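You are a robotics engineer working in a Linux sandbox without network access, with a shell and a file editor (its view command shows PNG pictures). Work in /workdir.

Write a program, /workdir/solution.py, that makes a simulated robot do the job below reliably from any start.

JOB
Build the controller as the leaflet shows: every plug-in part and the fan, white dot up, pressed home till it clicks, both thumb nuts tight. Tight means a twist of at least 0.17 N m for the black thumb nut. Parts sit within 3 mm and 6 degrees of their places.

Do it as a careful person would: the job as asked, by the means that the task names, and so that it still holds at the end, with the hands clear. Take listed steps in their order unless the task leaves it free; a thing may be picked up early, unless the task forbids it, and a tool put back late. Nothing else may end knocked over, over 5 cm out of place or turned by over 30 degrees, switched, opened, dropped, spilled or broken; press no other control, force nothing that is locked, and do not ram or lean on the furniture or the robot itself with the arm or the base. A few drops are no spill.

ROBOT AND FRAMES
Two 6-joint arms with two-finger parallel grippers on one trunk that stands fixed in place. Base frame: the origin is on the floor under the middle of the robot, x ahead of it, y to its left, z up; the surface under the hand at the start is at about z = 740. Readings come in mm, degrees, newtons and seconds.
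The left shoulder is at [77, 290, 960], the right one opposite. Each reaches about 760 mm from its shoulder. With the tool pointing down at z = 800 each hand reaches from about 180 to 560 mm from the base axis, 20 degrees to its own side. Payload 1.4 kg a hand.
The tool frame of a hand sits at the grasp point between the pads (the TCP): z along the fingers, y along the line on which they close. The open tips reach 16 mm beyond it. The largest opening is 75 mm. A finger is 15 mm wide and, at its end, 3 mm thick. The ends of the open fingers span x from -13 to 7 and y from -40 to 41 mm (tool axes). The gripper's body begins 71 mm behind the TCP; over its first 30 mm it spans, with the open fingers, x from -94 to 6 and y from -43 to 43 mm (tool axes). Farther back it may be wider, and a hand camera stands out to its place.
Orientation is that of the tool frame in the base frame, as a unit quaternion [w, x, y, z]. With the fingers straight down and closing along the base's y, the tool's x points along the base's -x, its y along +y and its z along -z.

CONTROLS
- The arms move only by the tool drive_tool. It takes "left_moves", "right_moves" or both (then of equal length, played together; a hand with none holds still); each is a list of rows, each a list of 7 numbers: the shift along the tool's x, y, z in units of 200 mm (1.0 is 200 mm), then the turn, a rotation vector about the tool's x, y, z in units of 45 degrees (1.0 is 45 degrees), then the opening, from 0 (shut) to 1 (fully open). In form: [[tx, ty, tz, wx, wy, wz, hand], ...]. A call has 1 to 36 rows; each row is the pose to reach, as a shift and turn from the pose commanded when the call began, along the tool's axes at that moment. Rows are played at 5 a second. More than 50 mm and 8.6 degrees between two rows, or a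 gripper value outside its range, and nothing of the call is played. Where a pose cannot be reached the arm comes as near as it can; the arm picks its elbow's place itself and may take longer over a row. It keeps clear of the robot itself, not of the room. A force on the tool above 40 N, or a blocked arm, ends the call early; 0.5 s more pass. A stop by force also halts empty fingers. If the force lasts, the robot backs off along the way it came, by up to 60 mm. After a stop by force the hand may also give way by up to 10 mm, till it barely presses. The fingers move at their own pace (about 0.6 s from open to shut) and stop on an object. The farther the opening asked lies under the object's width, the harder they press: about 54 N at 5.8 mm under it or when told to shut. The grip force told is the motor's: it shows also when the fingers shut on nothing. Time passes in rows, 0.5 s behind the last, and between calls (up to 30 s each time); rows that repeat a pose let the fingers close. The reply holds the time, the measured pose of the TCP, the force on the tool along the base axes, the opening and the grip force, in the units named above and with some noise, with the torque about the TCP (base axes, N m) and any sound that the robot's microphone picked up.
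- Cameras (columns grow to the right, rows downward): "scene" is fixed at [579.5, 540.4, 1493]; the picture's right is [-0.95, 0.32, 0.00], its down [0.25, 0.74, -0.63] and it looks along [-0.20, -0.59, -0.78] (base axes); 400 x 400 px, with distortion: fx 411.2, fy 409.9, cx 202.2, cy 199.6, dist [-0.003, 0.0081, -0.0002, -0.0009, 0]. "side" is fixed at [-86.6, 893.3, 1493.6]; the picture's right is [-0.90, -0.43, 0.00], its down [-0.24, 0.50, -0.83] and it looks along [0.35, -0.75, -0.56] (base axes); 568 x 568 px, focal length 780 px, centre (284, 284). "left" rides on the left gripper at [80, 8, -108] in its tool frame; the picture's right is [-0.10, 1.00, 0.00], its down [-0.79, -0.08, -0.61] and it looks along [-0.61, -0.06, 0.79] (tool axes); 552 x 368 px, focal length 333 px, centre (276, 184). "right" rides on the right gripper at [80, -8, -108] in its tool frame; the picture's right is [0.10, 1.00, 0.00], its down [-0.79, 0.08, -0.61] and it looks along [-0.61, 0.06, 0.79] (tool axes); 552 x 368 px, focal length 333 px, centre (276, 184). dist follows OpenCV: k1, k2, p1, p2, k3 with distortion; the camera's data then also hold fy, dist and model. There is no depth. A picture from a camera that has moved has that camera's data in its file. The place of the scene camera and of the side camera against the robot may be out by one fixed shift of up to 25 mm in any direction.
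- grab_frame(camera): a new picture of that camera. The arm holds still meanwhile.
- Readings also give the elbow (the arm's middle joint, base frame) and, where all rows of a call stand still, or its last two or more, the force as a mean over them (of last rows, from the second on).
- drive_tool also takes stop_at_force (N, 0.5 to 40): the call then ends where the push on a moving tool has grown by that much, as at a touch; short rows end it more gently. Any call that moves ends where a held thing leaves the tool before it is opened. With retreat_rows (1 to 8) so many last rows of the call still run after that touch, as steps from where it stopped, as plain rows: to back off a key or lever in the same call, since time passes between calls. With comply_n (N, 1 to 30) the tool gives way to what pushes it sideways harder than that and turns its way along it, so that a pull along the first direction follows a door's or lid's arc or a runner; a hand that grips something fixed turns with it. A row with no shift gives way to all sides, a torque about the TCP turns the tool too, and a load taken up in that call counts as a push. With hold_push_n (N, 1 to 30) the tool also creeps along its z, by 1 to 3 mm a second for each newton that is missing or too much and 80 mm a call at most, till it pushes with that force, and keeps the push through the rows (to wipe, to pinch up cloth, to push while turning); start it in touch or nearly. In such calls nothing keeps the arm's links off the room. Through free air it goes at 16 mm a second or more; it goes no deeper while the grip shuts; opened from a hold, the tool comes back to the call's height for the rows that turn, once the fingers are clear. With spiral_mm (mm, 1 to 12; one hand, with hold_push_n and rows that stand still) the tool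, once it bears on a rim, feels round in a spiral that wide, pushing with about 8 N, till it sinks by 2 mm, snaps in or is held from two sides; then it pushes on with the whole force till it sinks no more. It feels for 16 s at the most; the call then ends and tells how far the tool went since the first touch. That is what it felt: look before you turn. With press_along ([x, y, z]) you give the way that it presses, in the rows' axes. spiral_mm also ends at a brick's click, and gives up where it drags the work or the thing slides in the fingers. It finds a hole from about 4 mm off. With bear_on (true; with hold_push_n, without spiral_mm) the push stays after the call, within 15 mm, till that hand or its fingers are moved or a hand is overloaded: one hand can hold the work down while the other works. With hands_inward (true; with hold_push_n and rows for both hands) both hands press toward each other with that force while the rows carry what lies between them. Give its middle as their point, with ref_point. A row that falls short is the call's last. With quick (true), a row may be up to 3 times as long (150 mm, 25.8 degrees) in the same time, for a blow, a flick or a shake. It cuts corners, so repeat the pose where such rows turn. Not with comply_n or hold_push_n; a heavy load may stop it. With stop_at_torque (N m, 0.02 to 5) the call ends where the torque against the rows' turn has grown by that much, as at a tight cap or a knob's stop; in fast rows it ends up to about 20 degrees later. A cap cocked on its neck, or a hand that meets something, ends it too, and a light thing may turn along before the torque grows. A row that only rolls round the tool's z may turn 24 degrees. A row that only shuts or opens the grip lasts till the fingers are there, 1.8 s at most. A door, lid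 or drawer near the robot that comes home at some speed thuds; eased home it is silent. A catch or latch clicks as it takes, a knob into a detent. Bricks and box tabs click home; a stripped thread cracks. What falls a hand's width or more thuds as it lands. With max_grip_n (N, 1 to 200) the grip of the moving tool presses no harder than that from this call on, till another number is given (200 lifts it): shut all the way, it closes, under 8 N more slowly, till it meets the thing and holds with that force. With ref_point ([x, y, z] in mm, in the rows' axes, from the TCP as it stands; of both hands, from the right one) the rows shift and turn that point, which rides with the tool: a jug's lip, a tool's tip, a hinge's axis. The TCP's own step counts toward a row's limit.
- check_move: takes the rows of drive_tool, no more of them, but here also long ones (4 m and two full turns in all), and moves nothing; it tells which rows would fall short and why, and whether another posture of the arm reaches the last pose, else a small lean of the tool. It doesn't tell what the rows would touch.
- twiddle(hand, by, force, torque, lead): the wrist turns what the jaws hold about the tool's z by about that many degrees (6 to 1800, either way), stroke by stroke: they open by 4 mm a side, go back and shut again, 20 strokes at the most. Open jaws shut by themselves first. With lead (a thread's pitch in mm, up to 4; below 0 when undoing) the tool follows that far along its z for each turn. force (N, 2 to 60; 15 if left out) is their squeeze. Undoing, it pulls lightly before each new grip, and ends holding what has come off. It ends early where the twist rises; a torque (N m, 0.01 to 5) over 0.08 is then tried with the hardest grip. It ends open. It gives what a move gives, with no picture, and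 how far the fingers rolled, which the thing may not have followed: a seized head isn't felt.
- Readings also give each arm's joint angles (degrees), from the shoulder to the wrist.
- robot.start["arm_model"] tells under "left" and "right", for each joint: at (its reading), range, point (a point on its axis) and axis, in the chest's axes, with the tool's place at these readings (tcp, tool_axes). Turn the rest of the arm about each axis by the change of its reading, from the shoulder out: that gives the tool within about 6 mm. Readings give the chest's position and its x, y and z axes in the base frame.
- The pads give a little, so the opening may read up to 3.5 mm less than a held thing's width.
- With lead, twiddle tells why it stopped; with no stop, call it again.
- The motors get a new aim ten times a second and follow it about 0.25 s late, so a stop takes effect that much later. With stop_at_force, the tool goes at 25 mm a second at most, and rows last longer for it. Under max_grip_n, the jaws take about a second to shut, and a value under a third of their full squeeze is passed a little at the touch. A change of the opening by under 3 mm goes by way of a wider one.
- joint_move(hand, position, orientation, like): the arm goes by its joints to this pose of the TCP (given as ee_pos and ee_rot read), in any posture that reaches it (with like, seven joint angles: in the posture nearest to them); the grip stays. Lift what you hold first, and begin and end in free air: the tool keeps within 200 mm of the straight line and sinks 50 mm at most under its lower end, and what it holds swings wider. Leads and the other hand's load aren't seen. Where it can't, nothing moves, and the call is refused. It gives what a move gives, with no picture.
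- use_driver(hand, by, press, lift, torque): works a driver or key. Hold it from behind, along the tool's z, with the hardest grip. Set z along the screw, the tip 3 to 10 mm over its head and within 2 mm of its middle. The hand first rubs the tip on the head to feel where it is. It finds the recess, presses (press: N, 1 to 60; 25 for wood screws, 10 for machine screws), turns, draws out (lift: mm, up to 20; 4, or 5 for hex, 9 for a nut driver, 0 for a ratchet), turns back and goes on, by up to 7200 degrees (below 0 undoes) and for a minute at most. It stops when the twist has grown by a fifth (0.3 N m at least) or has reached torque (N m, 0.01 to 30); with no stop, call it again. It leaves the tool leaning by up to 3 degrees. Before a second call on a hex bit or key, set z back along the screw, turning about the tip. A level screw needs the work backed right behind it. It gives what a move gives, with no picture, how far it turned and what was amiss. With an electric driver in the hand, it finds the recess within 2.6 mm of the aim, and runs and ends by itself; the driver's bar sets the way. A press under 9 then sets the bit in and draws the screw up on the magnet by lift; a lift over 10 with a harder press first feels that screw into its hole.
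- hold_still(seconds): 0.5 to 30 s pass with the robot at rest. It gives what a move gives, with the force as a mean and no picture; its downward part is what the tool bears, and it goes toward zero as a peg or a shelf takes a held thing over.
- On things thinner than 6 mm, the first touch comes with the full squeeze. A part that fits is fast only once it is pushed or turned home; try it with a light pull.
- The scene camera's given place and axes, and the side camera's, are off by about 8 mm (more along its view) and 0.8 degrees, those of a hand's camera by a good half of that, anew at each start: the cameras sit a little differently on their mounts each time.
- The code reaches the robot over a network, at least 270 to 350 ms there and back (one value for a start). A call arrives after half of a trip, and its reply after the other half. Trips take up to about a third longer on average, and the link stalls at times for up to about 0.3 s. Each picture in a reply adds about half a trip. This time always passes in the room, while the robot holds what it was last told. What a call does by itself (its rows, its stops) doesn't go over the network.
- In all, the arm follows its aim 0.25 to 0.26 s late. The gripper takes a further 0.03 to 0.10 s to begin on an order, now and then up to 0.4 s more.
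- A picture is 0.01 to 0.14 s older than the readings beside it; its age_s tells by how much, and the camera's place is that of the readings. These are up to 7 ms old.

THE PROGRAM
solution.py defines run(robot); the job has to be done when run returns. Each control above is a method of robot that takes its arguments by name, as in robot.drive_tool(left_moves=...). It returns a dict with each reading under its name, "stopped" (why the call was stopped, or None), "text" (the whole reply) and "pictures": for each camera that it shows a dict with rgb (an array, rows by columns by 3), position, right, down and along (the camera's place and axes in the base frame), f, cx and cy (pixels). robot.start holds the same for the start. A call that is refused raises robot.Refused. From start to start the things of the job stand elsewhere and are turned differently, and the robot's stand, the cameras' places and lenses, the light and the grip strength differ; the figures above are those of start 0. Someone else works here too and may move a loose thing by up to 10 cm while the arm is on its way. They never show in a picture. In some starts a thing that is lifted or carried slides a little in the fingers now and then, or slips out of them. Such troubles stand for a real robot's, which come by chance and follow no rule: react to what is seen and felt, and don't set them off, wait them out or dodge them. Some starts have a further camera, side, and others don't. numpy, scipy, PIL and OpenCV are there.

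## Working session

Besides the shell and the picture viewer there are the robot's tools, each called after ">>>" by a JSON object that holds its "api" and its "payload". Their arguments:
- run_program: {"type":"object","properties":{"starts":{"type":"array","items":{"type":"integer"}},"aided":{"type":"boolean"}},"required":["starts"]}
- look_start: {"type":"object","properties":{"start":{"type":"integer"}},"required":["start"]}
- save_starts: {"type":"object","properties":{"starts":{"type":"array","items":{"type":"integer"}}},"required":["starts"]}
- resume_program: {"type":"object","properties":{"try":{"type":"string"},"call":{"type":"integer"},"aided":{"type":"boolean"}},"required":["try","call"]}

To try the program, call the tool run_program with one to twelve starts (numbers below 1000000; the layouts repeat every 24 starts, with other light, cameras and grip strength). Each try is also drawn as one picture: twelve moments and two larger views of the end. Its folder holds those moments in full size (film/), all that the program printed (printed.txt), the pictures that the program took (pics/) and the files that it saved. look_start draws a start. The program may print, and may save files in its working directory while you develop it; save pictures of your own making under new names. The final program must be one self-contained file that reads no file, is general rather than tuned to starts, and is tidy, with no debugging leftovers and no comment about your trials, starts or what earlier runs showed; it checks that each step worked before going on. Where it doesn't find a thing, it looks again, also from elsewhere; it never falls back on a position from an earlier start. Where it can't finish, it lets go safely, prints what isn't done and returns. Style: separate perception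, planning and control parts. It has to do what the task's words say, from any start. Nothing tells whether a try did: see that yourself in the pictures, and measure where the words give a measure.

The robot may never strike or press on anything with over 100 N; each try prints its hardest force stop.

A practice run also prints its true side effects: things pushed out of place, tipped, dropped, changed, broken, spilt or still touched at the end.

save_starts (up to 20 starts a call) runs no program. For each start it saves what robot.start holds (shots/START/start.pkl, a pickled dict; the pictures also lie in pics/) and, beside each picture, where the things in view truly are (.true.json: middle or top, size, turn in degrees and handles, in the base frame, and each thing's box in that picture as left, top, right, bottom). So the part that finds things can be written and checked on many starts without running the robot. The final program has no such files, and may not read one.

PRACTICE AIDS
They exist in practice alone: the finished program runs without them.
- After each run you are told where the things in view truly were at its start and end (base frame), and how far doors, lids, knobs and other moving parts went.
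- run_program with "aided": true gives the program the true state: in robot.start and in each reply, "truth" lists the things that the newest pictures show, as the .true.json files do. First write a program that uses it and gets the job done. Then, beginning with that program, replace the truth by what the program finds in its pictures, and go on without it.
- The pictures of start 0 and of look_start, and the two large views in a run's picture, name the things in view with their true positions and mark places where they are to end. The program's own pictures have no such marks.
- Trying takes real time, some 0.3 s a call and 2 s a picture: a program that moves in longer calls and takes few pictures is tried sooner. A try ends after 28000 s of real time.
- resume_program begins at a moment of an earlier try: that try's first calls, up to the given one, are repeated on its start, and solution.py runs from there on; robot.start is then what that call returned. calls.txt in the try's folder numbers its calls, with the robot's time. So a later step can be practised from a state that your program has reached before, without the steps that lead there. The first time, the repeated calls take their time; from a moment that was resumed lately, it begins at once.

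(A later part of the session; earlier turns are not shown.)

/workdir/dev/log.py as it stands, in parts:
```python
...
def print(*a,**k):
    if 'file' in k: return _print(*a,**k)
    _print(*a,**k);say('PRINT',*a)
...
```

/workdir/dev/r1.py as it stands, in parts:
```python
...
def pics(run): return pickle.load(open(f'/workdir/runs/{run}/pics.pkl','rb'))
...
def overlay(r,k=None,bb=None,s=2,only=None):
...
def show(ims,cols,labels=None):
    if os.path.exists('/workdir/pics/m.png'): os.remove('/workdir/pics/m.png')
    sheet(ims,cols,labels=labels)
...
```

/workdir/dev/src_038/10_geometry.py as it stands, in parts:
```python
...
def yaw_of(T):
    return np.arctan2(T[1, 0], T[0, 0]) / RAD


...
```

```bash
cd /workdir/dev; cat r1.py; cat log.py | head -120; sed -n 500,530p /workdir/runs/038_start153/calls.txt | cut -c1-220; ls /workdir/runs/038_start153
```

```text
from lib import *
import os
def pics(run): return pickle.load(open(f'/workdir/runs/{run}/pics.pkl','rb'))
def pic_of(r):
    d=dict(r['data']);d['rgb']=cv2.imdecode(d['rgb'],cv2.IMREAD_UNCHANGED);p=Picture(d);p.hand,p.opening,p.joints,p.camera=r['hand'],r['opening'],r['joints'],r['camera'];return p
def rel(run,looks):
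    P=pics(run)
    for k in looks:
        r=P[k];th={n:T for n,T,h,b in r['things']};load=[(n,T) for n,T,h,b in r['things'] if h]
        if not load: continue
        n,T=load[0];goals=[th[s.parent]@s.seat for s in LEAFLET if s.kind.name==n];G=min(goals,key=lambda G:np.linalg.norm(G[:2,3]-T[:2,3]))
        x=min((twist(inv(G@s)@T) for s in KINDS[n].symmetries),key=lambda x:np.linalg.norm(x[3:]))
        tool=r['camera']@inv(r['eye']);print(k,n,x.round(1),'q',r['joints'].round(),'grip',twist(inv(T)@tool)[:3].round(1),'lean %.0f'%angle_between(tool[:3,2],-UP),'board',twist(th['board']).round(1)[[2,3,4]],'base',twist(th['base']).round(1)[[2,3,4]])
def overlay(r,k=None,bb=None,s=2,only=None):
    p=pic_of(r);im=cv2.resize((255*(p.rgb/255)**.75).astype(np.uint8),None,fx=s,fy=s,interpolation=cv2.INTER_CUBIC)
    for n,T,h,b in r['things']:
        if only is not None and not(n in only or h and 'load' in only): continue
        X=inv(r['camera'])@T
        if X[2,3]<40: continue
        o=Outline(p,KINDS[n].shape,X,spacing=3)
        if len(o.points):
            for u in o.locate(X)[1]: cv2.circle(im,tuple(int(v) for v in ((u+.5)*s-.5)*16),12,(255,255,0) if h else (255,0,0),-1,cv2.LINE_AA,4)
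    if bb is not None: im=im[int(bb[1]*s):int(bb[3]*s),int(bb[0]*s):int(bb[2]*s)]
    return im
def show(ims,cols,labels=None):
    if os.path.exists('/workdir/pics/m.png'): os.remove('/workdir/pics/m.png')
    sheet(ims,cols,labels=labels)
if __name__=='__main__':
    rel('022_start52',[26,27,28,29,30,45,46,47,48,49,50,55,56,57])
    P=pics('022_start52');show([overlay(P[k],s=1.4) for k in (46,49,56,57)],2)
import sys, os, traceback
LOG=open('log.txt','w');STATE=dict(calls=0,truth=None,job=None,pics=[],cpu=time.process_time())
def say(*a): print(*a,file=LOG,flush=True)
def short(r,h):
    t=' '.join(l for l in r['text'].splitlines() if not any(l.startswith(k) for k in('left_','right_','chest','clock','truth')))
    t=re.sub(r"(left|right) joints allow a turn about the tool's z of: \[[^]]*\]|stopped in row.*|the (left|right) tool went since the first touch:",'',t)
    t=re.sub(r'stops so far: \d+, the hardest at','max',t)
    return f"F{np.round(r[h+'_wrist_force']).astype(int)} Tz{r[h+'_ft_torque'][2]} w{r[h+'_grip_width']} {re.sub(r'stopped in row|; the commanded.*','',r['stopped'] or '')} {' '.join(t.split())[:150]}"
def true_of(name,near):
    c=[x for x in STATE['truth'] or [] if kind_of(x)==name]
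    return min(c,key=lambda x:np.linalg.norm(np.array(x['centre'])-near)) if c else None
def vs_truth(th,P=None):
    W=STATE['job'].world;P=th.pose if P is None else P;m=apply(P,th.shape.middle);x=true_of(th.kind.name,m)
    if not x: return ''
    return f" [err {(m-x['centre']).round(1)} y{0 if th.kind.round else wrap(yaw_of(P)-x['yaw'],360/len(th.kind.symmetries)):.0f} t{angle_between(P[:3,2],UP):.0f}/{x['tilt']:.0f}]"
def hook(cls,name,before=None,after=None):
    f=getattr(cls,name)
    def g(self,*a,**k):
        if before: before(self,*a,**k)
        r=f(self,*a,**k)
        if after: after(self,r,*a,**k)
        return r
    setattr(cls,name,g)
def _call(s,r,name,**k):
    STATE['calls']+=1
    h='left' if 'left_moves' in k else 'right'
    if (r['stopped'] and 'spiral_mm' not in k) or 'out of reach' in r['text'] or 'thud' in r['text']: say(f'   ! c{STATE["calls"]}',short(r,h))
hook(Link,'call',after=_call)
def _picture(self):
    import types
    robot=self.link.robot;r=robot.grab_frame(camera=self.name);STATE['calls']+=1;STATE['truth']=r.get('truth');STATE['data']=r['pictures'][self.name]
    self.link.robot=types.SimpleNamespace(grab_frame=lambda camera:r)
    try: return _old_picture(self)
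    finally: self.link.robot=robot
_old_picture=Hand.picture;Hand.picture=_picture
def _observe(s,fits,p):
    if hasattr(p,'logged'): return
    p.logged=1;load=s.load_of(p.hand)
    d=STATE['data'];STATE['pics'].append(dict(call=STATE['calls'],hand=p.hand,opening=p.opening,camera=p.camera,truth=STATE['truth'],joints=p.joints,eye=s.arms[p.hand].eye,
        data={k:(np.asarray(v) if k!='rgb' else cv2.imencode('.png',np.asarray(v))[1]) for k,v in d.items() if k in('rgb','f','cx','cy','right','down','along','position')},
        things=[(t.kind.name,t.pose if not t.hand else p.camera@inv(s.arms[p.hand].eye)@t.grip,t.hand,t.built_in) for t in s.things]))
    say(f'   look#{len(STATE["pics"])-1} c{STATE["calls"]} {p.hand[0]}',' '.join(f'{"*" if t.hand else ""}{t.kind.name[:3]}{f.support*100:.0f}'+(f'/{f.surprise:.0f}' if f.surprise>9 else '') for t,f in fits.items()),
        vs_truth(load,p.camera@inv(s.arms[p.hand].eye)@load.grip) if load else '')
hook(World,'observe',after=_observe)
hook(Finder,'identify',after=lambda s,r,pics,kind,pt,lean: lean and say(f'   identify {kind.name} {pt.round()} -> {r.middle.round()} merit {r.merit:.2f} tilt {angle_between(r.pose[:3,2],UP):.0f}'))
hook(Finder,'enter',after=lambda s,r,th,si,p=None: say(f'  enter {th.kind.name} {th.middle.round()} m{si.merit:.2f}',vs_truth(th)))
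hook(Scout,'search',before=lambda s,th: say('  SEARCH',th.kind.name),after=lambda s,r,th: say('  search ->',r))
hook(Arms,'calibrate',after=lambda s,r,h: say('eye',h.name,twist(inv(camera_mount(h.name))@h.arm.eye)))
hook(Arms,'go',after=lambda s,r,h,T,o=None: h.miss(T)>10 and say(f'   go miss {h.miss(T):.0f}',T[:3,3].round(),h.joints.round()))
def _pick(s,tr):
    T=tr.thing.pose@tr.approach;say(f'  pick c{STATE["calls"]} {tr.hand} final={tr.final} w{tr.width} at{T[:3,3].round()} lean{angle_between(T[:3,2],-UP):.0f} q{s.world.arms[tr.hand].joints_for(T).round()} grasp{tr.grasp[:3,3].round(1)}'+f' open{tr.opening-tr.width:.0f} risk{tr.risk:.1f}'+('' if tr.final else f' to{tr.target[:3,3].round()} tilt{angle_between(tr.target[:3,2],UP):.0f}'))
hook(Fitter,'grip',before=_pick)
hook(World,'take',after=lambda s,r,th,h,found,planned: say(f'   shut w{STATE["job"].arms.hands[h].width} off',twist(found@inv(planned))[:3].round(1),vs_truth(th)))
def _push(s,r,force,*a,**k):
    J=STATE['job'];th=J.world.load_of(s.name);st=J.open_steps[0]
    if th:
        P=inv(st.goal(J.world))@s.pose@th.grip;say(f'    push{force} c{STATE["calls"]}',P[:3,3].round(1),'' if th.kind.round else f'y{wrap(yaw_of(P),90):.1f}',short(r,s.name))
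hook(Hand,'push',after=_push)
def _play(s,r,aims,**k):
    J=STATE['job'];th=J.world.load_of(s.name)
    if th and th.kind.name=='nut' and ('stop_at_torque' in k or (len(aims)==3 and aims[0] is aims[1])):
        P=inv(J.open_steps[0].goal(J.world))@s.pose@th.grip;say(f'    turn{len(aims)}',P[:3,3].round(1),short(s.link.reply,s.name))
hook(Hand,'play',after=_play)
hook(Fitter,'drag',before=lambda s,th,n,T,m: say('  DRAG',th.kind.name,n,m.round(),'lean %.0f'%angle_between(T[:3,2],-UP),s.world.arms[n].joints_for(T).round()))
def _mounted(s,r,step,turn):
    say('   left at',min((twist(inv(step.goal(s.world)@y)@s.thing.pose) for y in s.thing.kind.symmetries),key=lambda x:abs(x[5])).round(1),s.thing.confirmed,vs_truth(s.thing))
hook(Fitter,'mount',after=_mounted)
def _freeze(J):
    W=J.world;ix=lambda t:None if t is None else W.things.index(t)
    return dict(cov=W.cov,arms={h:(a.errors,a.eye) for h,a in W.arms.items()},last=W.last_joints,fix=[([(s.corners,s.stuff) for s in sh.solids],T) for sh,T in W.fixtures],
      rests=[(n,T) for n,(sh,T) in zip(('board','bridge'),W.rests)],left=len(J.open_steps),busy=J.arms.busy,hands={h:(x.opening,x.aim) for h,x in J.arms.hands.items()},
      things=[(t.kind.name,t.pose,t.rows,ix(t.parent),t.seat,t.built_in,t.misses,t.failures) for t in W.things])
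def thaw(W,C):
    W.cov,W.last_joints=C['cov'].copy(),dict(C['last'])
    for h,(e,y) in C['arms'].items(): W.arms[h].errors,W.arms[h].eye=e.copy(),y
    W.fixtures=[(Shape([Solid(c[:len(c)//2],c[len(c)//2:],st) for c,st in so]),T) for so,T in C['fix']];W.rests=[(KINDS[n].shape,T) for n,T in C['rests']]
    W.things=[Thing(KINDS[x[0]],x[1]) for x in C['things']]
    for t,x in zip(W.things,C['things']): t.rows,t.parent,t.seat,t.built_in,t.misses,t.failures=x[2],None if x[3] is None else W.things[x[3]],np.eye(4) if x[4] is None else x[4],x[5],x[6],list(x[7])
    for t in W.assembly()[1:]: W.build_in(t,W.one('base'),[s for s in LEAFLET if s.kind is t.kind][0].seat);t.confirmed=True
def _attempt(s,step):
    say(f'== {step.kind.name} c{STATE["calls"]} t{s.arms.link.reply["clock"]:.0f} cpu{time.process_time()-STATE["cpu"]:.0f}')
    pickle.dump(_freeze(s),open(f'state{STATE["calls"]}.pkl','wb'))
hook(Job,'attempt',before=_attempt)
def _init(s,r,robot): STATE['job']=s;STATE['truth']=robot.start.get('truth')
hook(Job,'__init__',after=_init)
if 'RESUME' in globals():
    def _prepare(s):
        C=pickle.load(open(f'/workdir/runs/{RESUME[0]}/state{RESUME[1]}.pkl','rb'));thaw(s.world,C);STATE['calls']=RESUME[1]
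        s.open_steps=LEAFLET[-C['left']:][:RESUME[2]];s.arms.busy=C['busy'];s.arms.link.call('hold_still',seconds=.5)
        for h,(o,a) in C['hands'].items(): s.arms.hands[h].opening,s.arms.hands[h].aim=o,a
    Job.prepare=_prepare
_run=run;_print=print
def print(*a,**k):
    if 'file' in k: return _print(*a,**k)
    _print(*a,**k);say('PRINT',*a)
def run(robot):
    try: _run(robot)
    except Exception: say(traceback.format_exc());_print(traceback.format_exc()[-600:])
    finally:
        say(f'END c{STATE["calls"]} t{STATE["job"].arms.link.reply["clock"]:.0f} cpu{time.process_time()-STATE["cpu"]:.0f}');pickle.dump(STATE['pics'],open('pics.pkl','wb'))
hook(Hand,'set_opening',after=lambda s,r,o,**k: o==0 and not STATE['job'].world.load_of(s.name) and say(f'   close w{s.width}'))
def _route(s,r,hand,start,end,opening):
    W=s.world;arm,load=W.arms[hand],W.load_of(hand);q=np.vstack([start,r]);k=np.linspace(0,len(q)-1,4*len(q));q=np.array([np.interp(k,np.arange(len(q)),c) for c in q.T]).T
    tools=np.array([arm.true_pose(j) for j in q]);room=clearance(hand_shape(round(opening),3),tools,W.obstacles(),25)
    if load: room=np.minimum(room,clearance(load.shape,tools@load.grip,W.obstacles(),25))
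    STATE.setdefault('routes',[]).append(dict(call=STATE['calls'],hand=hand,start=start,end=end,opening=opening,world=_freeze(STATE['job']),load=load and (W.things.index(load),load.grip),room=room.min()))
    if room.min()<min(room[0],room[-1],15)-3: say(f'   ROUTE c{STATE["calls"]} {hand} room {room[0]:.0f}/{room.min():.0f}/{room[-1]:.0f}',start.round(),end.round())
hook(Planner,'route',after=_route)
_run2=run
def run(robot):
    try: _run2(robot)
    finally: pickle.dump(STATE.get('routes'),open('routes.pkl','wb'))
500 900.7 s drive_tool
501 908.1 s drive_tool
502 909.2 s drive_tool
503 910.2 s drive_tool
504 911.2 s drive_tool
505 912.4 s drive_tool
506 918.9 s drive_tool
507 926.3 s drive_tool
508 927.3 s drive_tool
509 928.3 s drive_tool
510 929.4 s drive_tool
511 930.6 s drive_tool
512 937.0 s drive_tool
513 944.4 s drive_tool
514 945.5 s drive_tool
515 946.5 s drive_tool
516 947.5 s drive_tool
517 948.7 s drive_tool
518 949.9 s drive_tool
519 951.2 s drive_tool
520 957.1 s drive_tool
521 957.5 s grab_frame
522 963.9 s drive_tool
523 964.2 s grab_frame
524 971.2 s drive_tool
525 975.7 s drive_tool
526 976.0 s grab_frame
527 983.4 s drive_tool
528 983.7 s grab_frame
529 986.0 s drive_tool
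530 987.1 s drive_tool
calls.txt
film
film.png
log.txt
pics
pics.pkl
printed.txt
routes.pkl
solution.py
state126.pkl
state153.pkl
state182.pkl
state209.pkl
state234.pkl
state258.pkl
state26.pkl
state288.pkl
state311.pkl
state334.pkl
state362.pkl
state38.pkl
state395.pkl
state420.pkl
state445.pkl
state519.pkl
state620.pkl
state661.pkl
state71.pkl
state884.pkl
state95.pkl
```

```bash
cd /workdir/dev; cat src/70_control.py src/45_search.py; cat aid.py
```

```text
# ======================================================================================================================
# Control
# ======================================================================================================================

class Mishap(Exception):
    """Something went wrong that a new attempt may mend."""


class Defeat(Exception):
    """The job cannot go on."""


class Link:
    """Passes calls to the robot, keeps its latest readings and counts the clicks that it has heard."""

    def __init__(self, robot):
        self.robot, self.reply, self.clicks = robot, robot.start, 0

    def call(self, name, **arguments):
        try:
            self.reply = getattr(self.robot, name)(**arguments)
        except self.robot.Refused as refusal:
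            raise Mishap(f'the robot refused a call: {refusal}') from refusal
        self.clicks += bool(re.search(r'heard:.*(snap|click)', self.reply['text']))
        return self.reply


class Hand:
    """Moves one hand to true poses, by way of its arm's model. `aim` is the pose that the robot was last told."""

    def __init__(self, link, world, name):
        self.link, self.world, self.name, self.arm = link, world, name, world.arms[name]
        self.opening, self.aim = FULL_OPENING, self.reading
        self.reported_mount = camera_mount(name)

    @property
    def reading(self):
        return pose(from_quaternion(self.link.reply[self.name + '_ee_rot']), self.link.reply[self.name + '_ee_pos'])

    @property
    def joints(self):
        return joints_for(self.name, self.reading)

    @property
    def pose(self):
        return self.arm.true_pose(self.joints)

    @property
    def width(self):
        return float(self.link.reply[self.name + '_grip_width'])

    @property
    def give(self):
        """How far the arm bends upward, unseen by its readings, under the force with which it presses."""
        return max(self.link.reply[self.name + '_wrist_force'][2], 0) / ARM_STIFFNESS

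    @property
    def torque(self):
        """How hard the load resists being turned clockwise, as seen from above."""
        return float(self.link.reply[self.name + '_ft_torque'][2])

    def reading_at(self, T):
        """What the robot reads when the tool is truly at T."""
        joints = self.arm.joints_for(T)
        return tool_pose(self.name, joints) if joints.any() else self.reading @ inv(self.pose) @ T

    def play(self, aims, **options):
        """Drives through poses as the robot reads them; True if nothing stopped it."""
        aims = [T for A, B in zip([self.aim, *aims], aims) for T in steps_to(A, B, 48, 8.4)]
        for first in range(0, len(aims), 36):
            some, backward = aims[first:first + 36], inv(self.aim)
            rows = [[*(twist(backward @ T) / ([200] * 3 + [45] * 3)).tolist(), self.opening / FULL_OPENING] for T in some]
            reply = self.link.call('drive_tool', **{self.name + '_moves': rows}, **options)
            on_track = not reply['stopped'] and 'hold_push_n' not in options and 'out of reach' not in reply['text']
            self.aim = some[-1] if on_track else self.reading
            if self.world.load_of(self.name) and self.opening == 0 and self.width < 1.5:
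                raise Mishap('a thing has slipped out of the fingers')
            if reply['stopped']:
                return False
        return True

    def set_opening(self, opening, **options):
        self.opening = float(np.clip(opening, 0, FULL_OPENING))
        self.play([self.aim], **options)

    def line(self, T, step=25.0):
        """Moves straight to T; the aim keeps its present lead over the soft arm."""
        lead = inv(self.reading) @ self.aim
        return self.play([self.reading_at(P) @ lead for P in steps_to(self.pose, T, step, 6)])

    def miss(self, T):
        """How far the tool is from T, in mm; a degree counts as 1.5 mm."""
        return np.linalg.norm(twist(inv(self.pose) @ T) * [1, 1, 1, 1.5, 1.5, 1.5])

    def settle(self, T, tolerance=0.8, rounds=2):
        """Trims the aim till the soft arm has truly come to T. Returns by how much it misses."""
        for _ in range(rounds):
            miss = self.miss(T)
            gain = min(1, 12 / miss) if miss > 4 else 0.55
            if miss < tolerance or not self.play([self.aim @ untwist(gain * twist(inv(self.reading) @ self.reading_at(T)))]):
                break
        return self.miss(T)

    def move(self, T, tolerance, step=25.0):
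        """Moves straight to a pose in free air. Returns by how much it misses."""
        return self.settle(T, tolerance, 3) if self.line(T, step) else self.miss(T)

    def follow(self, postures):
        return self.play([tool_pose(self.name, joints) for joints in postures])

    def relax(self):
        """In free air, a reading far from the aim means that the robot has been told another pose than was thought."""
        lag = twist(inv(self.aim) @ self.reading)
        if np.linalg.norm(lag[:3]) > 4 or np.linalg.norm(lag[3:]) > 1:
            self.aim = self.reading

    def picture(self):
        picture = Picture(self.link.robot.grab_frame(camera=self.name)['pictures'][self.name])
        picture.hand, picture.opening = self.name, self.width
        picture.joints = joints_for(self.name, picture.camera @ inv(self.reported_mount))
        return picture

    def push(self, force, moves=(np.eye(4),) * 5, **options):
        """Creeps downward till the tool pushes with that force, while it makes small moves (given in the room's frame)."""
        here = self.pose
        backward = inv(self.reading_at(here))
        along = unit((backward @ self.reading_at(shift(z=-5) @ here))[:3, 3])
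        aims = [self.aim @ backward @ self.reading_at(move @ here) for move in moves]
        if self.play(aims, hold_push_n=force, press_along=along.tolist(), **options) and 'spiral_mm' not in options:
            self.aim = aims[-1] @ shift(*along * ((inv(aims[-1]) @ self.reading)[:3, 3] @ along + force / JOINT_STIFFNESS))
        return self.link.reply


# ======================================================================================================================
# Perception: searching pictures for a shape
# ======================================================================================================================

# For each colour: its hue, how far the hue may be off, and the saturation from which a pixel counts.
TINTS = {GREEN: (135, 45, 0.25), YELLOW: (55, 13, 0.55), ORANGE: (30, 14, 0.5), RED: (2, 18, 0.45), PURPLE: (-78, 38, 0.25),
         BLUE: (-143, 24, 0.33)}


def likeness(picture, stuff):
    """How much each pixel looks like the stuff, from -1 to 1."""
    if stuff not in picture.likenesses:
        light = np.log(picture.smooth + 10)
        warm, lime = (light @ np.array([[1, 0], [-0.5, 0.866], [-0.5, -0.866]], np.float32)).transpose(2, 0, 1)
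        saturation = np.hypot(warm, lime)
        if stuff in TINTS:
            hue, play, least = TINTS[stuff]
            like = np.minimum((saturation - least) / (0.35 * least), (play - np.abs(wrap(np.arctan2(lime, warm) / RAD - hue))) / 4)
        else:
            grey = light.mean(2)
            coarse = cv2.medianBlur(cv2.resize(grey * picture.free, None, fx=0.25, fy=0.25, interpolation=cv2.INTER_AREA), 5)
            around = cv2.morphologyEx(coarse, cv2.MORPH_CLOSE, cv2.getStructuringElement(cv2.MORPH_ELLIPSE, (31, 31)))
            dark = (cv2.resize(around, grey.shape[::-1]) - grey - 0.62) / 0.25
            like = np.minimum(-dark if stuff == WHITE else dark, (0.45 - saturation) / 0.15)
        picture.likenesses[stuff] = np.clip(like, -1, 1).astype(np.float32)
    return picture.likenesses[stuff]


class TopView:
    """A grid of square cells over the part of the table that some pictures show. They are redrawn into it as seen from above."""

    def __init__(self, pictures, cell, middle=(525, 0), reach=(355, 560)):
        self.pictures, self.cell = pictures, cell
        axes = [np.arange(at - half, at + half, cell) for at, half in zip(middle, reach)]
        self.xy = np.stack(np.meshgrid(*axes, indexing='ij'), -1).astype(np.float32)
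        x, y, w, h = cv2.boundingRect(np.any([self.pixels(picture, TABLE_TOP)[1] for picture in pictures], 0).astype(np.uint8))
        self.xy = self.xy[y:y + max(h, 3), x:x + max(w, 3)].copy()
        self.allowed = np.ones(self.xy.shape[:2], bool)

    def pixels(self, picture, height):
        """Where the picture shows each cell at that height (a number or a map), and whether it does."""
        points = np.dstack([self.xy, np.broadcast_to(np.float32(height), self.xy.shape[:2])])
        to_camera = inv(picture.camera).astype(np.float32)
        points = cv2.transform(points, to_camera[:3])
        pixels = points[..., :2] * (picture.f / np.maximum(points[..., 2:], 1)) + picture.centre.astype(np.float32)
        shown = cv2.remap(picture.free, pixels, None, cv2.INTER_LINEAR, borderValue=0) > 0.99
        return pixels, shown & (points[..., 2] > 60)

    def mean(self, maps, height):
        """The mean of the pictures' maps in each cell; it is drawn toward 0 where few pictures show the cell."""
        total, count = 0.0, 0.3
        for picture, values in zip(self.pictures, maps):
            pixels, shown = self.pixels(picture, height)
            total, count = total + shown * sample(values, pixels), count + shown
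        return (total / count).astype(np.float32)

    def peaks(self, score, apart, count):
        """The allowed cells with the highest peaks of the score above 0, some way apart."""
        score, found = score * (self.allowed & (score >= cv2.dilate(score, np.ones((3, 3))))), []
        while len(found) < count and score.max() > 0:
            i, j = np.unravel_index(score.argmax(), score.shape)
            found.append((i, j))
            cv2.circle(score, (int(j), int(i)), int(apart / self.cell), 0, -1)
        return found


@functools.lru_cache(None)
def top_edges(shape, tilt, spacing):
    """The edges of a tilted shape that show from above: points, outward directions, and the stuffs inside and outside."""
    half, distance = int(shape.radius / spacing * 4) + 8, 3000
    picture = Picture(dict(rgb=np.zeros((2 * half, 2 * half, 3)), f=distance / spacing * 4, cx=half, cy=half,
                           right=(1, 0, 0), down=(0, -1, 0), along=(0, 0, -1), position=(0, 0, distance)))
    T = resting(shape, ry(tilt), 0, 0, 0)
    outline = Outline(picture, shape, inv(picture.camera) @ T, spacing=4, margin=2)
    normal = outline.locate(inv(picture.camera) @ T)[2]
    return apply(T, outline.points), np.arctan2(-normal[:, 1], normal[:, 0]) / RAD, outline.inside, outline.outside


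def sweep(view, shape, ground, tilt=0, yaws=(0, 360), count=1):
    """Tries a shape in every cell and turn against the edges in the pictures. Returns the best (score, pose)."""
    points, directions, insides, outsides = top_edges(shape, tilt, max(shape.radius / 14, 1.5 * view.cell))
    levels = (np.round(points[:, 2] / (3 * view.cell)) * 3 * view.cell).tolist()
    contrasts = list(map(tuple, CONTRAST[insides, outsides].tolist()))
    pad = int(shape.radius / view.cell) + 2
    lights = [np.log(cv2.GaussianBlur(picture.rgb, (0, 0), 0.5 * view.cell) + 10) for picture in view.pictures]

    @functools.lru_cache(None)
    def falls(level):
        found = []
        for picture, light in zip(view.pictures, lights):
            pixels, shown = view.pixels(picture, ground + level)
            shown = cv2.erode(shown.astype(np.uint8), np.ones((3, 3)))
            x, y, w, h = cv2.boundingRect(shown)
            if w:
                part = np.s_[y:y + h, x:x + w]
                top = sample(light, pixels[part])
                found.append((part, shown[part], *[-cv2.Sobel(top, -1, k, 1 - k) / 4 for k in (0, 1)]))
        return found

    @functools.lru_cache(None)
    def response(level, contrast, direction):
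        total, seen = np.zeros((2,) + view.xy.shape[:2], np.float32)
        for part, shown, along_x, along_y in falls(level):
            fall = cv2.addWeighted(along_x, np.cos(direction * RAD), along_y, np.sin(direction * RAD), 0)
            fall = cv2.transform(fall, np.array([contrast])) if any(contrast) else cv2.transform(np.abs(fall), np.full((1, 3), 1 / 3))
            total[part] += shown * (np.clip(fall / 0.25, -0.2, 1) - 0.3)
            seen[part] += shown
        return cv2.copyMakeBorder(total / (seen + 0.3), pad, pad, pad, pad, cv2.BORDER_CONSTANT)

    rows, columns = view.xy.shape[:2]
    best, best_yaw = np.zeros((2, rows, columns), np.float32)
    for yaw in np.arange(*yaws, 1.8 * view.cell / shape.radius / RAD):
        score = np.zeros_like(best)
        cells = np.round(points @ rz(yaw)[:2].T / view.cell).astype(int) + pad
        for (i, j), level, contrast, direction in zip(cells.tolist(), levels, contrasts, (np.round((directions + yaw) / 30) % 12 * 30).tolist()):
            score += response(level, contrast, direction)[i:i + rows, j:j + columns]
        best_yaw[score > best] = yaw
        np.maximum(best, score, out=best)
    ground = np.broadcast_to(ground, best.shape)
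    return [(best[cell] / len(points), resting(shape, rz(best_yaw[cell]) @ ry(tilt), *view.xy[cell], ground[cell]))
            for cell in view.peaks(best, shape.radius / 2, count)]


@functools.lru_cache(None)
def attitudes(kind, leaning):
    """Rotations in which a kind of thing may lie, and whether each rests on a flat side."""
    found, period = [], 360 / len(kind.symmetries)
    for tilt in (0, 15, 35, 55, 75, 90, 110, 135, 160, 180):
        for azimuth in np.arange(0, period, 90 / round(4 * np.sin(tilt * RAD))) if tilt % 180 else [0]:
            level = tilt % 90 == 0 and azimuth % 90 == 0
            if level or leaning:
                found += [(rz(yaw) @ ry(tilt) @ rz(azimuth), level) for yaw in np.arange(0, 360 if tilt % 180 else period, 10 if level else 18)]
    return [np.array(column) for column in zip(*found)]


def agreement(picture, evidence, kind, turns, point, reach=10):
    """How well the colours in a picture suit a thing at the point: a score for each turn and each shift in the picture.

    `evidence` holds the picture's likeness to each stuff. Also returns the shifts for steps along x, y and z."""
    shape, to_camera = kind.shape, inv(picture.camera)
    cell, centre = shape.radius / 15, apply(to_camera, point)
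    at, scale, half = picture.project(centre), picture.f / centre[2] * cell, 17
    steps = np.arange(-half - reach, half + reach + 1)
    pixels = at + scale * np.stack(np.meshgrid(steps, steps), -1)
    shown = picture.shows(pixels)

    def cells(points):
        return (picture.project(apply(to_camera, points)) - at) / scale

    labels = np.zeros((len(turns), 2 * half + 1, 2 * half + 1), np.uint8)
    solids = sorted(shape.solids, key=lambda solid: solid.corners[:, 2].mean())
    corners = [np.round((cells((solid.corners - shape.middle) @ turns.transpose(0, 2, 1) + point) + half) * 24).astype(np.int32) for solid in solids]
    for k, from_above in enumerate(turns[:, :, 2] @ (picture.camera[:3, 3] - point) > 0):
        canvas = np.zeros((6 * half + 1,) * 2, np.uint8)
        for solid, outline in list(zip(solids, corners))[::1 if from_above else -1]:
            cv2.fillConvexPoly(canvas, cv2.convexHull(outline[k]), BLACK if solid.stuff == HOLE else solid.stuff, shift=3)
        labels[k] = canvas[::3, ::3]

    score = 0
    for stuff, values in evidence.items():
        window = np.maximum(sample(values, pixels), -0.3 if stuff == BLUE else -1) * shown * (1 if stuff == kind.colour else 0.6)
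        patches = np.lib.stride_tricks.sliding_window_view(window.astype(np.float32), labels.shape[1:]).reshape((2 * reach + 1) ** 2, -1)
        score = score + (labels == stuff).reshape(len(turns), -1).astype(np.float32) @ patches.T
    area = (labels == kind.colour).sum((1, 2)).mean()
    return score.reshape(-1, 2 * reach + 1, 2 * reach + 1) / area, cells(point + np.eye(3))


def best_attitudes(pictures, evidences, kind, point, grounds, leaning):
    """The best upright pose near the point, and others that suit the colours well: (score, pose, whether it rests on a flat side).

    `grounds` are the height of the surface at the point and the least one near it, down to which a leaning thing may reach.
    No picture counts against a pose, for glare may have bleached the thing in it."""
    shape, (turns, level) = kind.shape, attitudes(kind, leaning)
    steps = np.arange(-9, 10) * shape.radius / 15
    offsets = np.array(list(itertools.product(steps, steps, (0, 3, 6, 9))), np.float32)
    rise = (np.where(level, *grounds) - point[2] - ((shape.corners - shape.middle) @ turns[:, 2].T).min(0)).astype(np.float32)
    total = (-0.05 * (offsets[:, 2] > 0) - 0.0002 * np.linalg.norm(offsets, axis=1) - 0.04 * ~level[:, None]).astype(np.float32)
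    for picture, evidence in zip(pictures, evidences):
        score, shifts = agreement(picture, evidence, kind, turns, point)
        reach = score.shape[1] // 2
        column, row = (np.clip(offsets @ along + rise[:, None] * along[2] + reach + 0.5, 0, 2 * reach).astype(int)
                       for along in shifts.T.astype(np.float32))
        total += np.maximum(score, 0)[np.arange(len(turns))[:, None], row, column] / len(pictures)
    scores, places = total.max(1), point + offsets[total.argmax(1)] + rise[:, None] * UP
    chosen, least = [], max(scores.max() - 0.3, 0)
    for group, count, needed in ((turns[:, 2, 2] > 0.999, 1, -1), (level, 3, least), (~level, 14, least)):
        merit = np.where(group, scores, -np.inf)
        for _ in range(count):
            k = merit.argmax()
            if merit[k] > needed and k not in chosen:
                chosen.append(k)
            merit[np.einsum('nij,sij->ns', turns, turns[k] @ kind.symmetries[:, :3, :3]).max(1) > 1 + 2 * np.cos(28 * RAD)] = -np.inf
    return [(scores[k], pose(turns[k], places[k] - turns[k] @ shape.middle), level[k]) for k in chosen]


import pickle, time
np.set_printoptions(precision=2, suppress=True, linewidth=170)
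NAMES={'fan bridge':'bridge','main board':'board','controller base':'base','thumb nut':'nut','black fan':'fan','terminal':'terminal','processor':'processor','driver':'driver','fuse':'fuse','spacer':'spacer','relay':'relay'}
def kind_of(x): return next((v for n,v in NAMES.items() if n in x['name']),None)
def truth_world(W,T):
    for x in T:
        k=KINDS[kind_of(x)];P=flat(0,0,0,x['yaw']);P[:3,3]=np.array(x['centre'])-P[:3,:3]@k.shape.middle
        P[2,3]={'board':758.6,'base':755.8,'bridge':760}.get(k.name,740 if x['foot_top_z'][0]<744 else 749)
        W.put(Thing(k,P),P,spread(1,1,.2,.2,.2,.7))
    if W.one('board'):
        b=W.one('board').pose;P=flat(b[0,3]-40,b[1,3]+237,749,-90);W.put(Thing(KINDS['holders'],P),P,spread(2,2,.01,.01,.01,1))
def brief(r,h):
    t=[l for l in r['text'].splitlines() if not any(l.startswith(k) for k in('left_','right_','chest','clock','truth'))]
    return f"t{r['clock']:.0f} pos{np.array(r[h+'_ee_pos'])} F{np.array(r[h+'_wrist_force'])} T{np.array(r[h+'_ft_torque'])} w{r[h+'_grip_width']} g{r[h+'_finger_force']} {r['stopped']} | "+' '.join(t)[:400]
```

```bash
cd /workdir/dev; timeout 120 python3 -c "
from r1 import *
P=pics('038_start153')
for k in (88,92,96,97,98,100,101):
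    th={n:T for n,T,h,b in P[k]['things']}
    print(k,P[k]['hand'],P[k]['joints'].round(),'base',th['base'][:3,3].round(1),round(yaw_of(th['base']),1),'bridge',th['bridge'][:3,3].round(1),round(yaw_of(th['bridge']),1))
show([overlay(P[k],s=1.3) for k in (92,96,97,98,100,101)],2,labels=[str(k) for k in (92,96,97,98,100,101)])
"
```

```text
88 right [ 47.  35.  84.  56.  86. -52.] base [365.8 -30.2 756.2] 98.5 bridge [359.9 -31.6 816.3] 98.3
92 left [ 45.  39.  81.  52.  80. -30.] base [365.7 -30.2 756.2] 98.5 bridge [359.9 -31.4 815.6] -81.3
96 right [  59.   43.   75.   60.   91. -105.] base [365.7 -30.2 756.2] 98.5 bridge [360.  -31.8 815.2] -81.3
97 right [  59.   43.   75.   60.   91. -105.] base [365.7 -30.2 756.2] 98.5 bridge [360.  -31.9 815.1] -81.3
98 right [39. 36. 82. 48. 71. 58.] base [372.9 -35.7 756.1] 96.5 bridge [360.  -31.9 815.1] -81.3
100 left [ 39.  30.  87.  61.  82. -35.] base [372.8 -35.9 756.1] 96.5 bridge [360.  -31.9 815.1] -81.3
101 left [ 44.  35.  82.  67.  88. -61.] base [373.1 -35.8 756.1] 96.6 bridge [360.  -31.9 815.1] -81.3
```

View /workdir/pics/m.png

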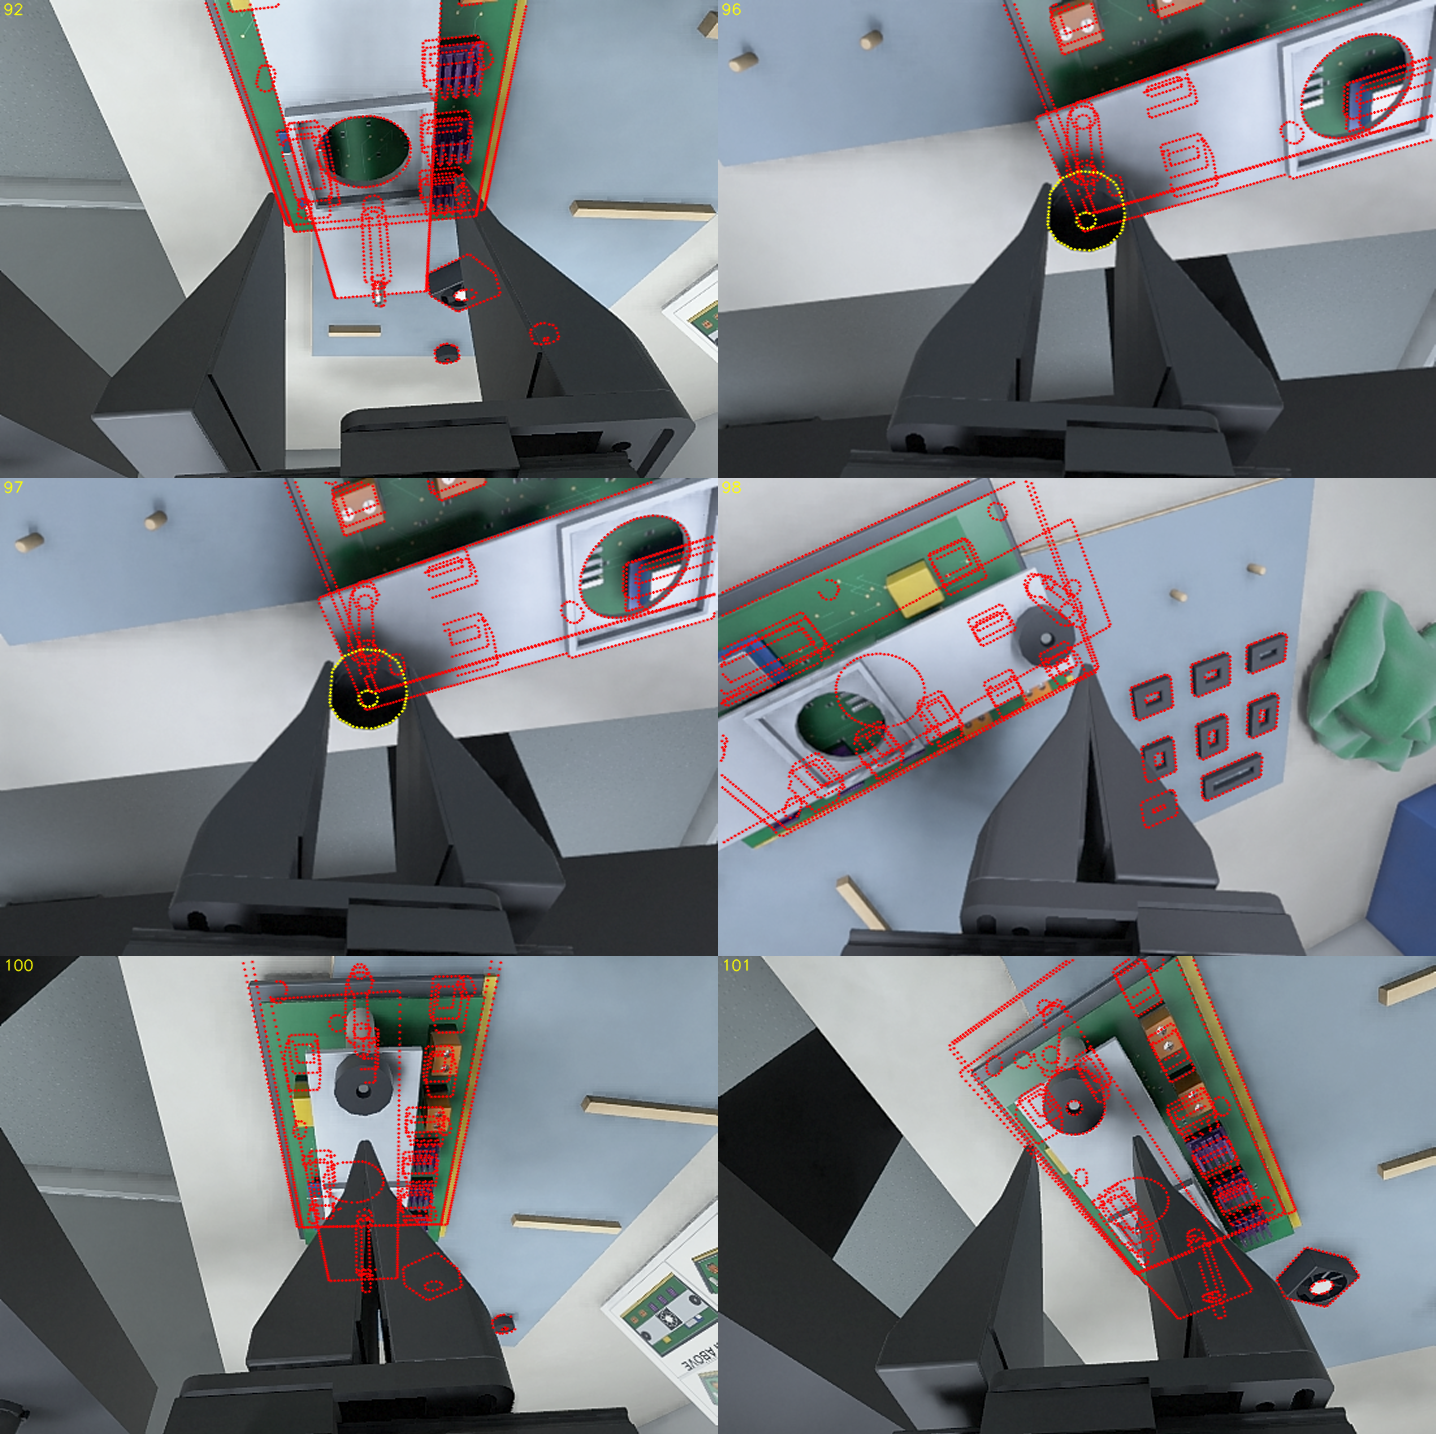

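```bash
cd /workdir/dev; sed -n 120,243p src/40_edges.py; cat v6.py | head -60; cat ed.py
```

```text
        self.edge, self.share, self.points = edge[good], share[good], points[good]
        self.along = unit(shape.corners[b[edge]] - shape.corners[a[edge]])[good] * np.where(flip, -1, 1)[good, None]
        self.inside, self.outside = np.where(flip, stuff_p, stuff_m)[good], np.where(flip, stuff_m, stuff_p)[good]

    def locate(self, X):
        """The points in the camera's frame, their pixels, and the outward normals in the picture."""
        points = apply(X, self.points)
        at = self.picture.project(points)
        ahead = self.picture.project(points + self.along @ X[:3, :3].T)
        return points, at, unit(ahead - at)[:, ::-1] * [1, -1]

    def response(self, drop):
        """How well each point's fall of colour across its edge (points along the first axis) suits the stuffs there.

        The shaded side of a spacer may be darker than the table."""
        direction = CONTRAST[self.inside, self.outside][:, None]
        signed = direction.any(2) & ((self.inside != IVORY) | (self.outside != OTHER))[:, None]
        return np.where(signed, (drop * direction).sum(2), np.linalg.norm(drop, axis=2) / np.sqrt(3))

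    def slide(self, X, prior):
        """The pose, within the prior, that shifts the outline as a whole best onto edges."""
        _, at, normal = self.locate(X)
        middle = self.points.mean(0)
        ray = apply(X, middle)
        J = np.c_[np.eye(2), -ray[:2] / ray[2]] * (self.picture.f / ray[2]) @ X[:3, :3] @ np.c_[np.eye(3), -skew(middle) * RAD]
        doubt = J @ prior @ J.T + np.eye(2) * 0.1
        steps = np.arange(-32, 33) * 1.5
        shifts = np.stack(np.meshgrid(steps, steps), -1).reshape(-1, 2)
        distance = (shifts @ np.linalg.inv(doubt) * shifts).sum(1)
        shifts, distance = shifts[distance < 12], distance[distance < 12]
        pixels, across = at[:, None] + shifts, 1.5 * normal[:, None]
        drop = sample(self.picture.smooth, pixels - across) - sample(self.picture.smooth, pixels + across)
        score = (np.clip(self.response(drop), -5, 25) * self.picture.shows(pixels)).mean(0) * (1 - 0.02 * distance)
        return X @ untwist(prior @ J.T @ np.linalg.solve(doubt, shifts[score.argmax()]))

    def search(self, X, reach):
        """Looks for each point's edge within `reach` pixels; keeps where it was found and how far it is to be trusted."""
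        _, at, normal = self.locate(X)
        if not len(at):
            self.found, self.normal, self.trust = at, normal, np.zeros(0)
            return
        steps = np.arange(-reach - 1.5, reach + 1.51, 0.5)
        line = at[:, None] + steps[None, :, None] * normal[:, None]
        side = (normal[:, ::-1] * [1, -1])[:, None] * 0.8
        profile = (sample(self.picture.smooth, line - side) + sample(self.picture.smooth, line + side)) / 2
        response = self.response(profile[:, :-4] - profile[:, 4:])
        middle, offsets = response[:, 1:-1], steps[3:-3]
        peaks = (middle >= response[:, :-2]) & (middle > response[:, 2:]) & self.picture.shows(line[:, 3:-3])
        strength = np.where(peaks, np.maximum(middle, 0), 0)
        k = (np.sqrt(strength) * np.exp(-0.5 * (offsets / reach) ** 2)).argmax(1)
        rows = np.arange(len(k))
        before, peak, after = response[rows, k], response[rows, k + 1], response[rows, k + 2]
        fine = np.clip(0.25 * (before - after) / np.minimum(before - 2 * peak + after, -1e-6), -0.5, 0.5)
        self.found, self.normal = at + (offsets[k] + fine)[:, None] * normal, normal
        self.trust = np.clip((strength[rows, k] - 3) / 12, 0, 1)

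    def misfit(self, X):
        """Each point's distance from its edge in pixels, and its change with a twist of the shape in its own frame."""
        points = apply(X, self.points)
        error = ((self.picture.project(points) - self.found) * self.normal).sum(1)
        pull = np.c_[self.normal, -(self.normal * points[:, :2]).sum(1) / points[:, 2]] * (self.picture.f / points[:, 2:])
        pull = pull @ X[:3, :3]
        return error, np.c_[pull, np.cross(self.points, pull) * RAD]

    def equations(self, X, scale):
        """Robust normal equations for that twist. They allow that blur moves all edges a little inward or outward."""
        error, J = self.misfit(X)
        J = np.c_[J, np.ones(len(J)), -error]
        weight = self.trust / (1 + (error / scale) ** 2) ** 2 / max(scale, 1.0) ** 2
        N = (J * weight[:, None]).T @ J
        N = N - np.outer(N[6], N[6]) / (N[6, 6] + 1 / 0.3 ** 2)
        return N[:6, :6], N[:6, 7]

    def support(self, X, tolerance=0.8):
        """The share of the points that lie on an edge."""
        if not len(self.points):
            return 0.0
        return float(np.mean(np.minimum(3 * self.trust, 1) * np.exp(-0.5 * (self.misfit(X)[0] / tolerance) ** 2)))


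class Fit:
    """Refines the pose X of a shape in the camera's frame. `prior` is the covariance of X's twist in its own frame.

    It sets out from the `guess`, or else from where the outline as a whole fits best. It keeps the pose, its `twist` from X,
    the `information` that the picture gives about it, and the outline's `support`."""

    def __init__(self, picture, shape, X, prior, others=(), guess=None):
        start, stiffness, X = X, np.linalg.inv(prior), X if guess is None else guess
        spacing = 3.5 if shape.radius > 60 else 2.0
        self.information, self.support = np.zeros((6, 6)), 0.0
        outline = Outline(picture, shape, X, others, 2 * spacing)
        if len(outline.points) > 5:
            X = outline.slide(X, prior) if guess is None else X
            turning = np.sqrt(np.trace(prior[3:, 3:])) * RAD * shape.radius * picture.f / max(X[2, 3], 80)
            for reach in [r for r in (12, 8, 5) if r < 2 + 1.5 * turning] + [3, 2, 2]:
                outline = Outline(picture, shape, X, others, spacing)
                outline.search(X, reach)
                for scale in (reach, reach / 2, reach / 3):
                    self.information, pull = outline.equations(X, scale)
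                    X = X @ untwist(np.linalg.solve(self.information + stiffness, pull - stiffness @ twist(inv(start) @ X)))
            self.support = outline.support(X)
        self.pose, self.twist, self.outline = X, twist(inv(start) @ X), outline
        self.surprise = self.twist @ stiffness @ self.twist
        self.seen = len(outline.points) * spacing

    def good(self, support=0.5):
        return self.seen > 30 and self.support > support and self.surprise < 40


def locate_camera(picture, hand, opening):
    """The camera's pose in the tool frame, from the outline of the open fingers in its own picture."""
    fingers, nominal = Shape(finger_solids(opening, sections=FINGER[:3])), inv(camera_mount(hand))
    picture.free[int(0.64 * picture.height):] = 0
    outline = Outline(picture, fingers, nominal, spacing=4, margin=0.5)
    points, _, normal = outline.locate(nominal)
    shifts = np.array(list(itertools.product(np.arange(-13, 13.1), np.arange(-10.5, 10.6, 0.7), np.arange(-13, 13.1))))
    pixels = picture.project(points + (shifts @ nominal[:3, :3].T)[:, None])
    grey = np.log(cv2.GaussianBlur(picture.rgb.mean(2), (0, 0), 1) + 20)
    rise = np.clip(sample(grey, pixels + 2 * normal) - sample(grey, pixels - 2 * normal), -0.1, 0.35)
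    best = shifts[(rise * np.where(outline.points[:, 2] > 5, 2, 1)).sum(1).argmax()]
    fit = Fit(picture, fingers, nominal @ shift(*best), spread(3, 3, 3, 0.2, 0.2, 0.2), guess=nominal @ shift(*best))
    return inv(fit.pose), fit.support


from r1 import *
from q2 import thaw
def world_at(run,r):
    fs=sorted(glob.glob(f'/workdir/runs/{run}/state*.pkl'),key=lambda s:int(re.search(r'state(\d+)',s)[1]))
    W=World();thaw(W,pickle.load(open(fs[0],'rb')));W.things=[]
    for n,T,h,b in r['things']:
        t=Thing(KINDS[n],T);t.hand,t.built_in=h,b;W.things.append(t)
    return W
def prepared(r):
    p=pic_of(r);tc=inv(r['eye']);p.cover(GRIPPER_FRONT,tc);p.cover(Shape(finger_solids(p.opening)),tc);return p
def draw(p,kind,T,c,mm=50,size=300):
    u=p.project(apply(inv(p.camera),c));r=mm*p.f/apply(inv(p.camera),c)[2];s=size/(2*r)
    M=np.array([[1/s,0,u[0]-r],[0,1/s,u[1]-r]]);im=cv2.warpAffine((255*(p.rgb/255)**.75).astype(np.uint8),M,(size,size),flags=cv2.INTER_CUBIC|cv2.WARP_INVERSE_MAP)
    if T is not None:
        X=inv(p.camera)@T;o=Outline(p,kind.shape,X,spacing=2)
        for v in (o.locate(X)[1] if len(o.points) else []): cv2.circle(im,tuple(int(w) for w in (v-u+r)*s*16),14,(255,0,0),-1,cv2.LINE_AA,4)
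    return im
if __name__=='__main__':
    run='029_start91';P=pics(run);k=KINDS['processor'];c=np.array([668,238,757.]);W=world_at(run,P[22]);F=Finder(W)
    ps=[prepared(P[i]) for i in (20,21,22)];old=[T for n,T,h,b in P[19]['things'] if n=='processor'][0]
    s=F.identify(ps[:2],k,c,True);print(s.merit,F.polish(ps[:2],k,old,False))
    good=F.polish(ps[:2],k,old,False)[0]
    ev=[{st:F.unexplained(p,st) for st in (BLUE,BLACK)} for p in ps[:2]]
    for sc,T,l in best_attitudes(ps[:2],ev,k,c,W.ground(c[:2]),True): print(sc,l,twist(inv(good)@T).round(),F.polish(ps[:2],k,T,l)[1])
    print(W.ground(c[:2]),apply(good,k.shape.corners)[:,2].min(),apply(good,k.shape.middle))
    show([draw(p,k,T,c) for T in (None,s.pose,good) for p in ps],3)
def sub(f,a,b,n=1):
    f='/workdir/dev/src/'+f if not f.startswith('/') else f
    s=open(f).read();assert s.count(a)==n,(f,a,s.count(a));open(f,'w').write(s.replace(a,b))
```

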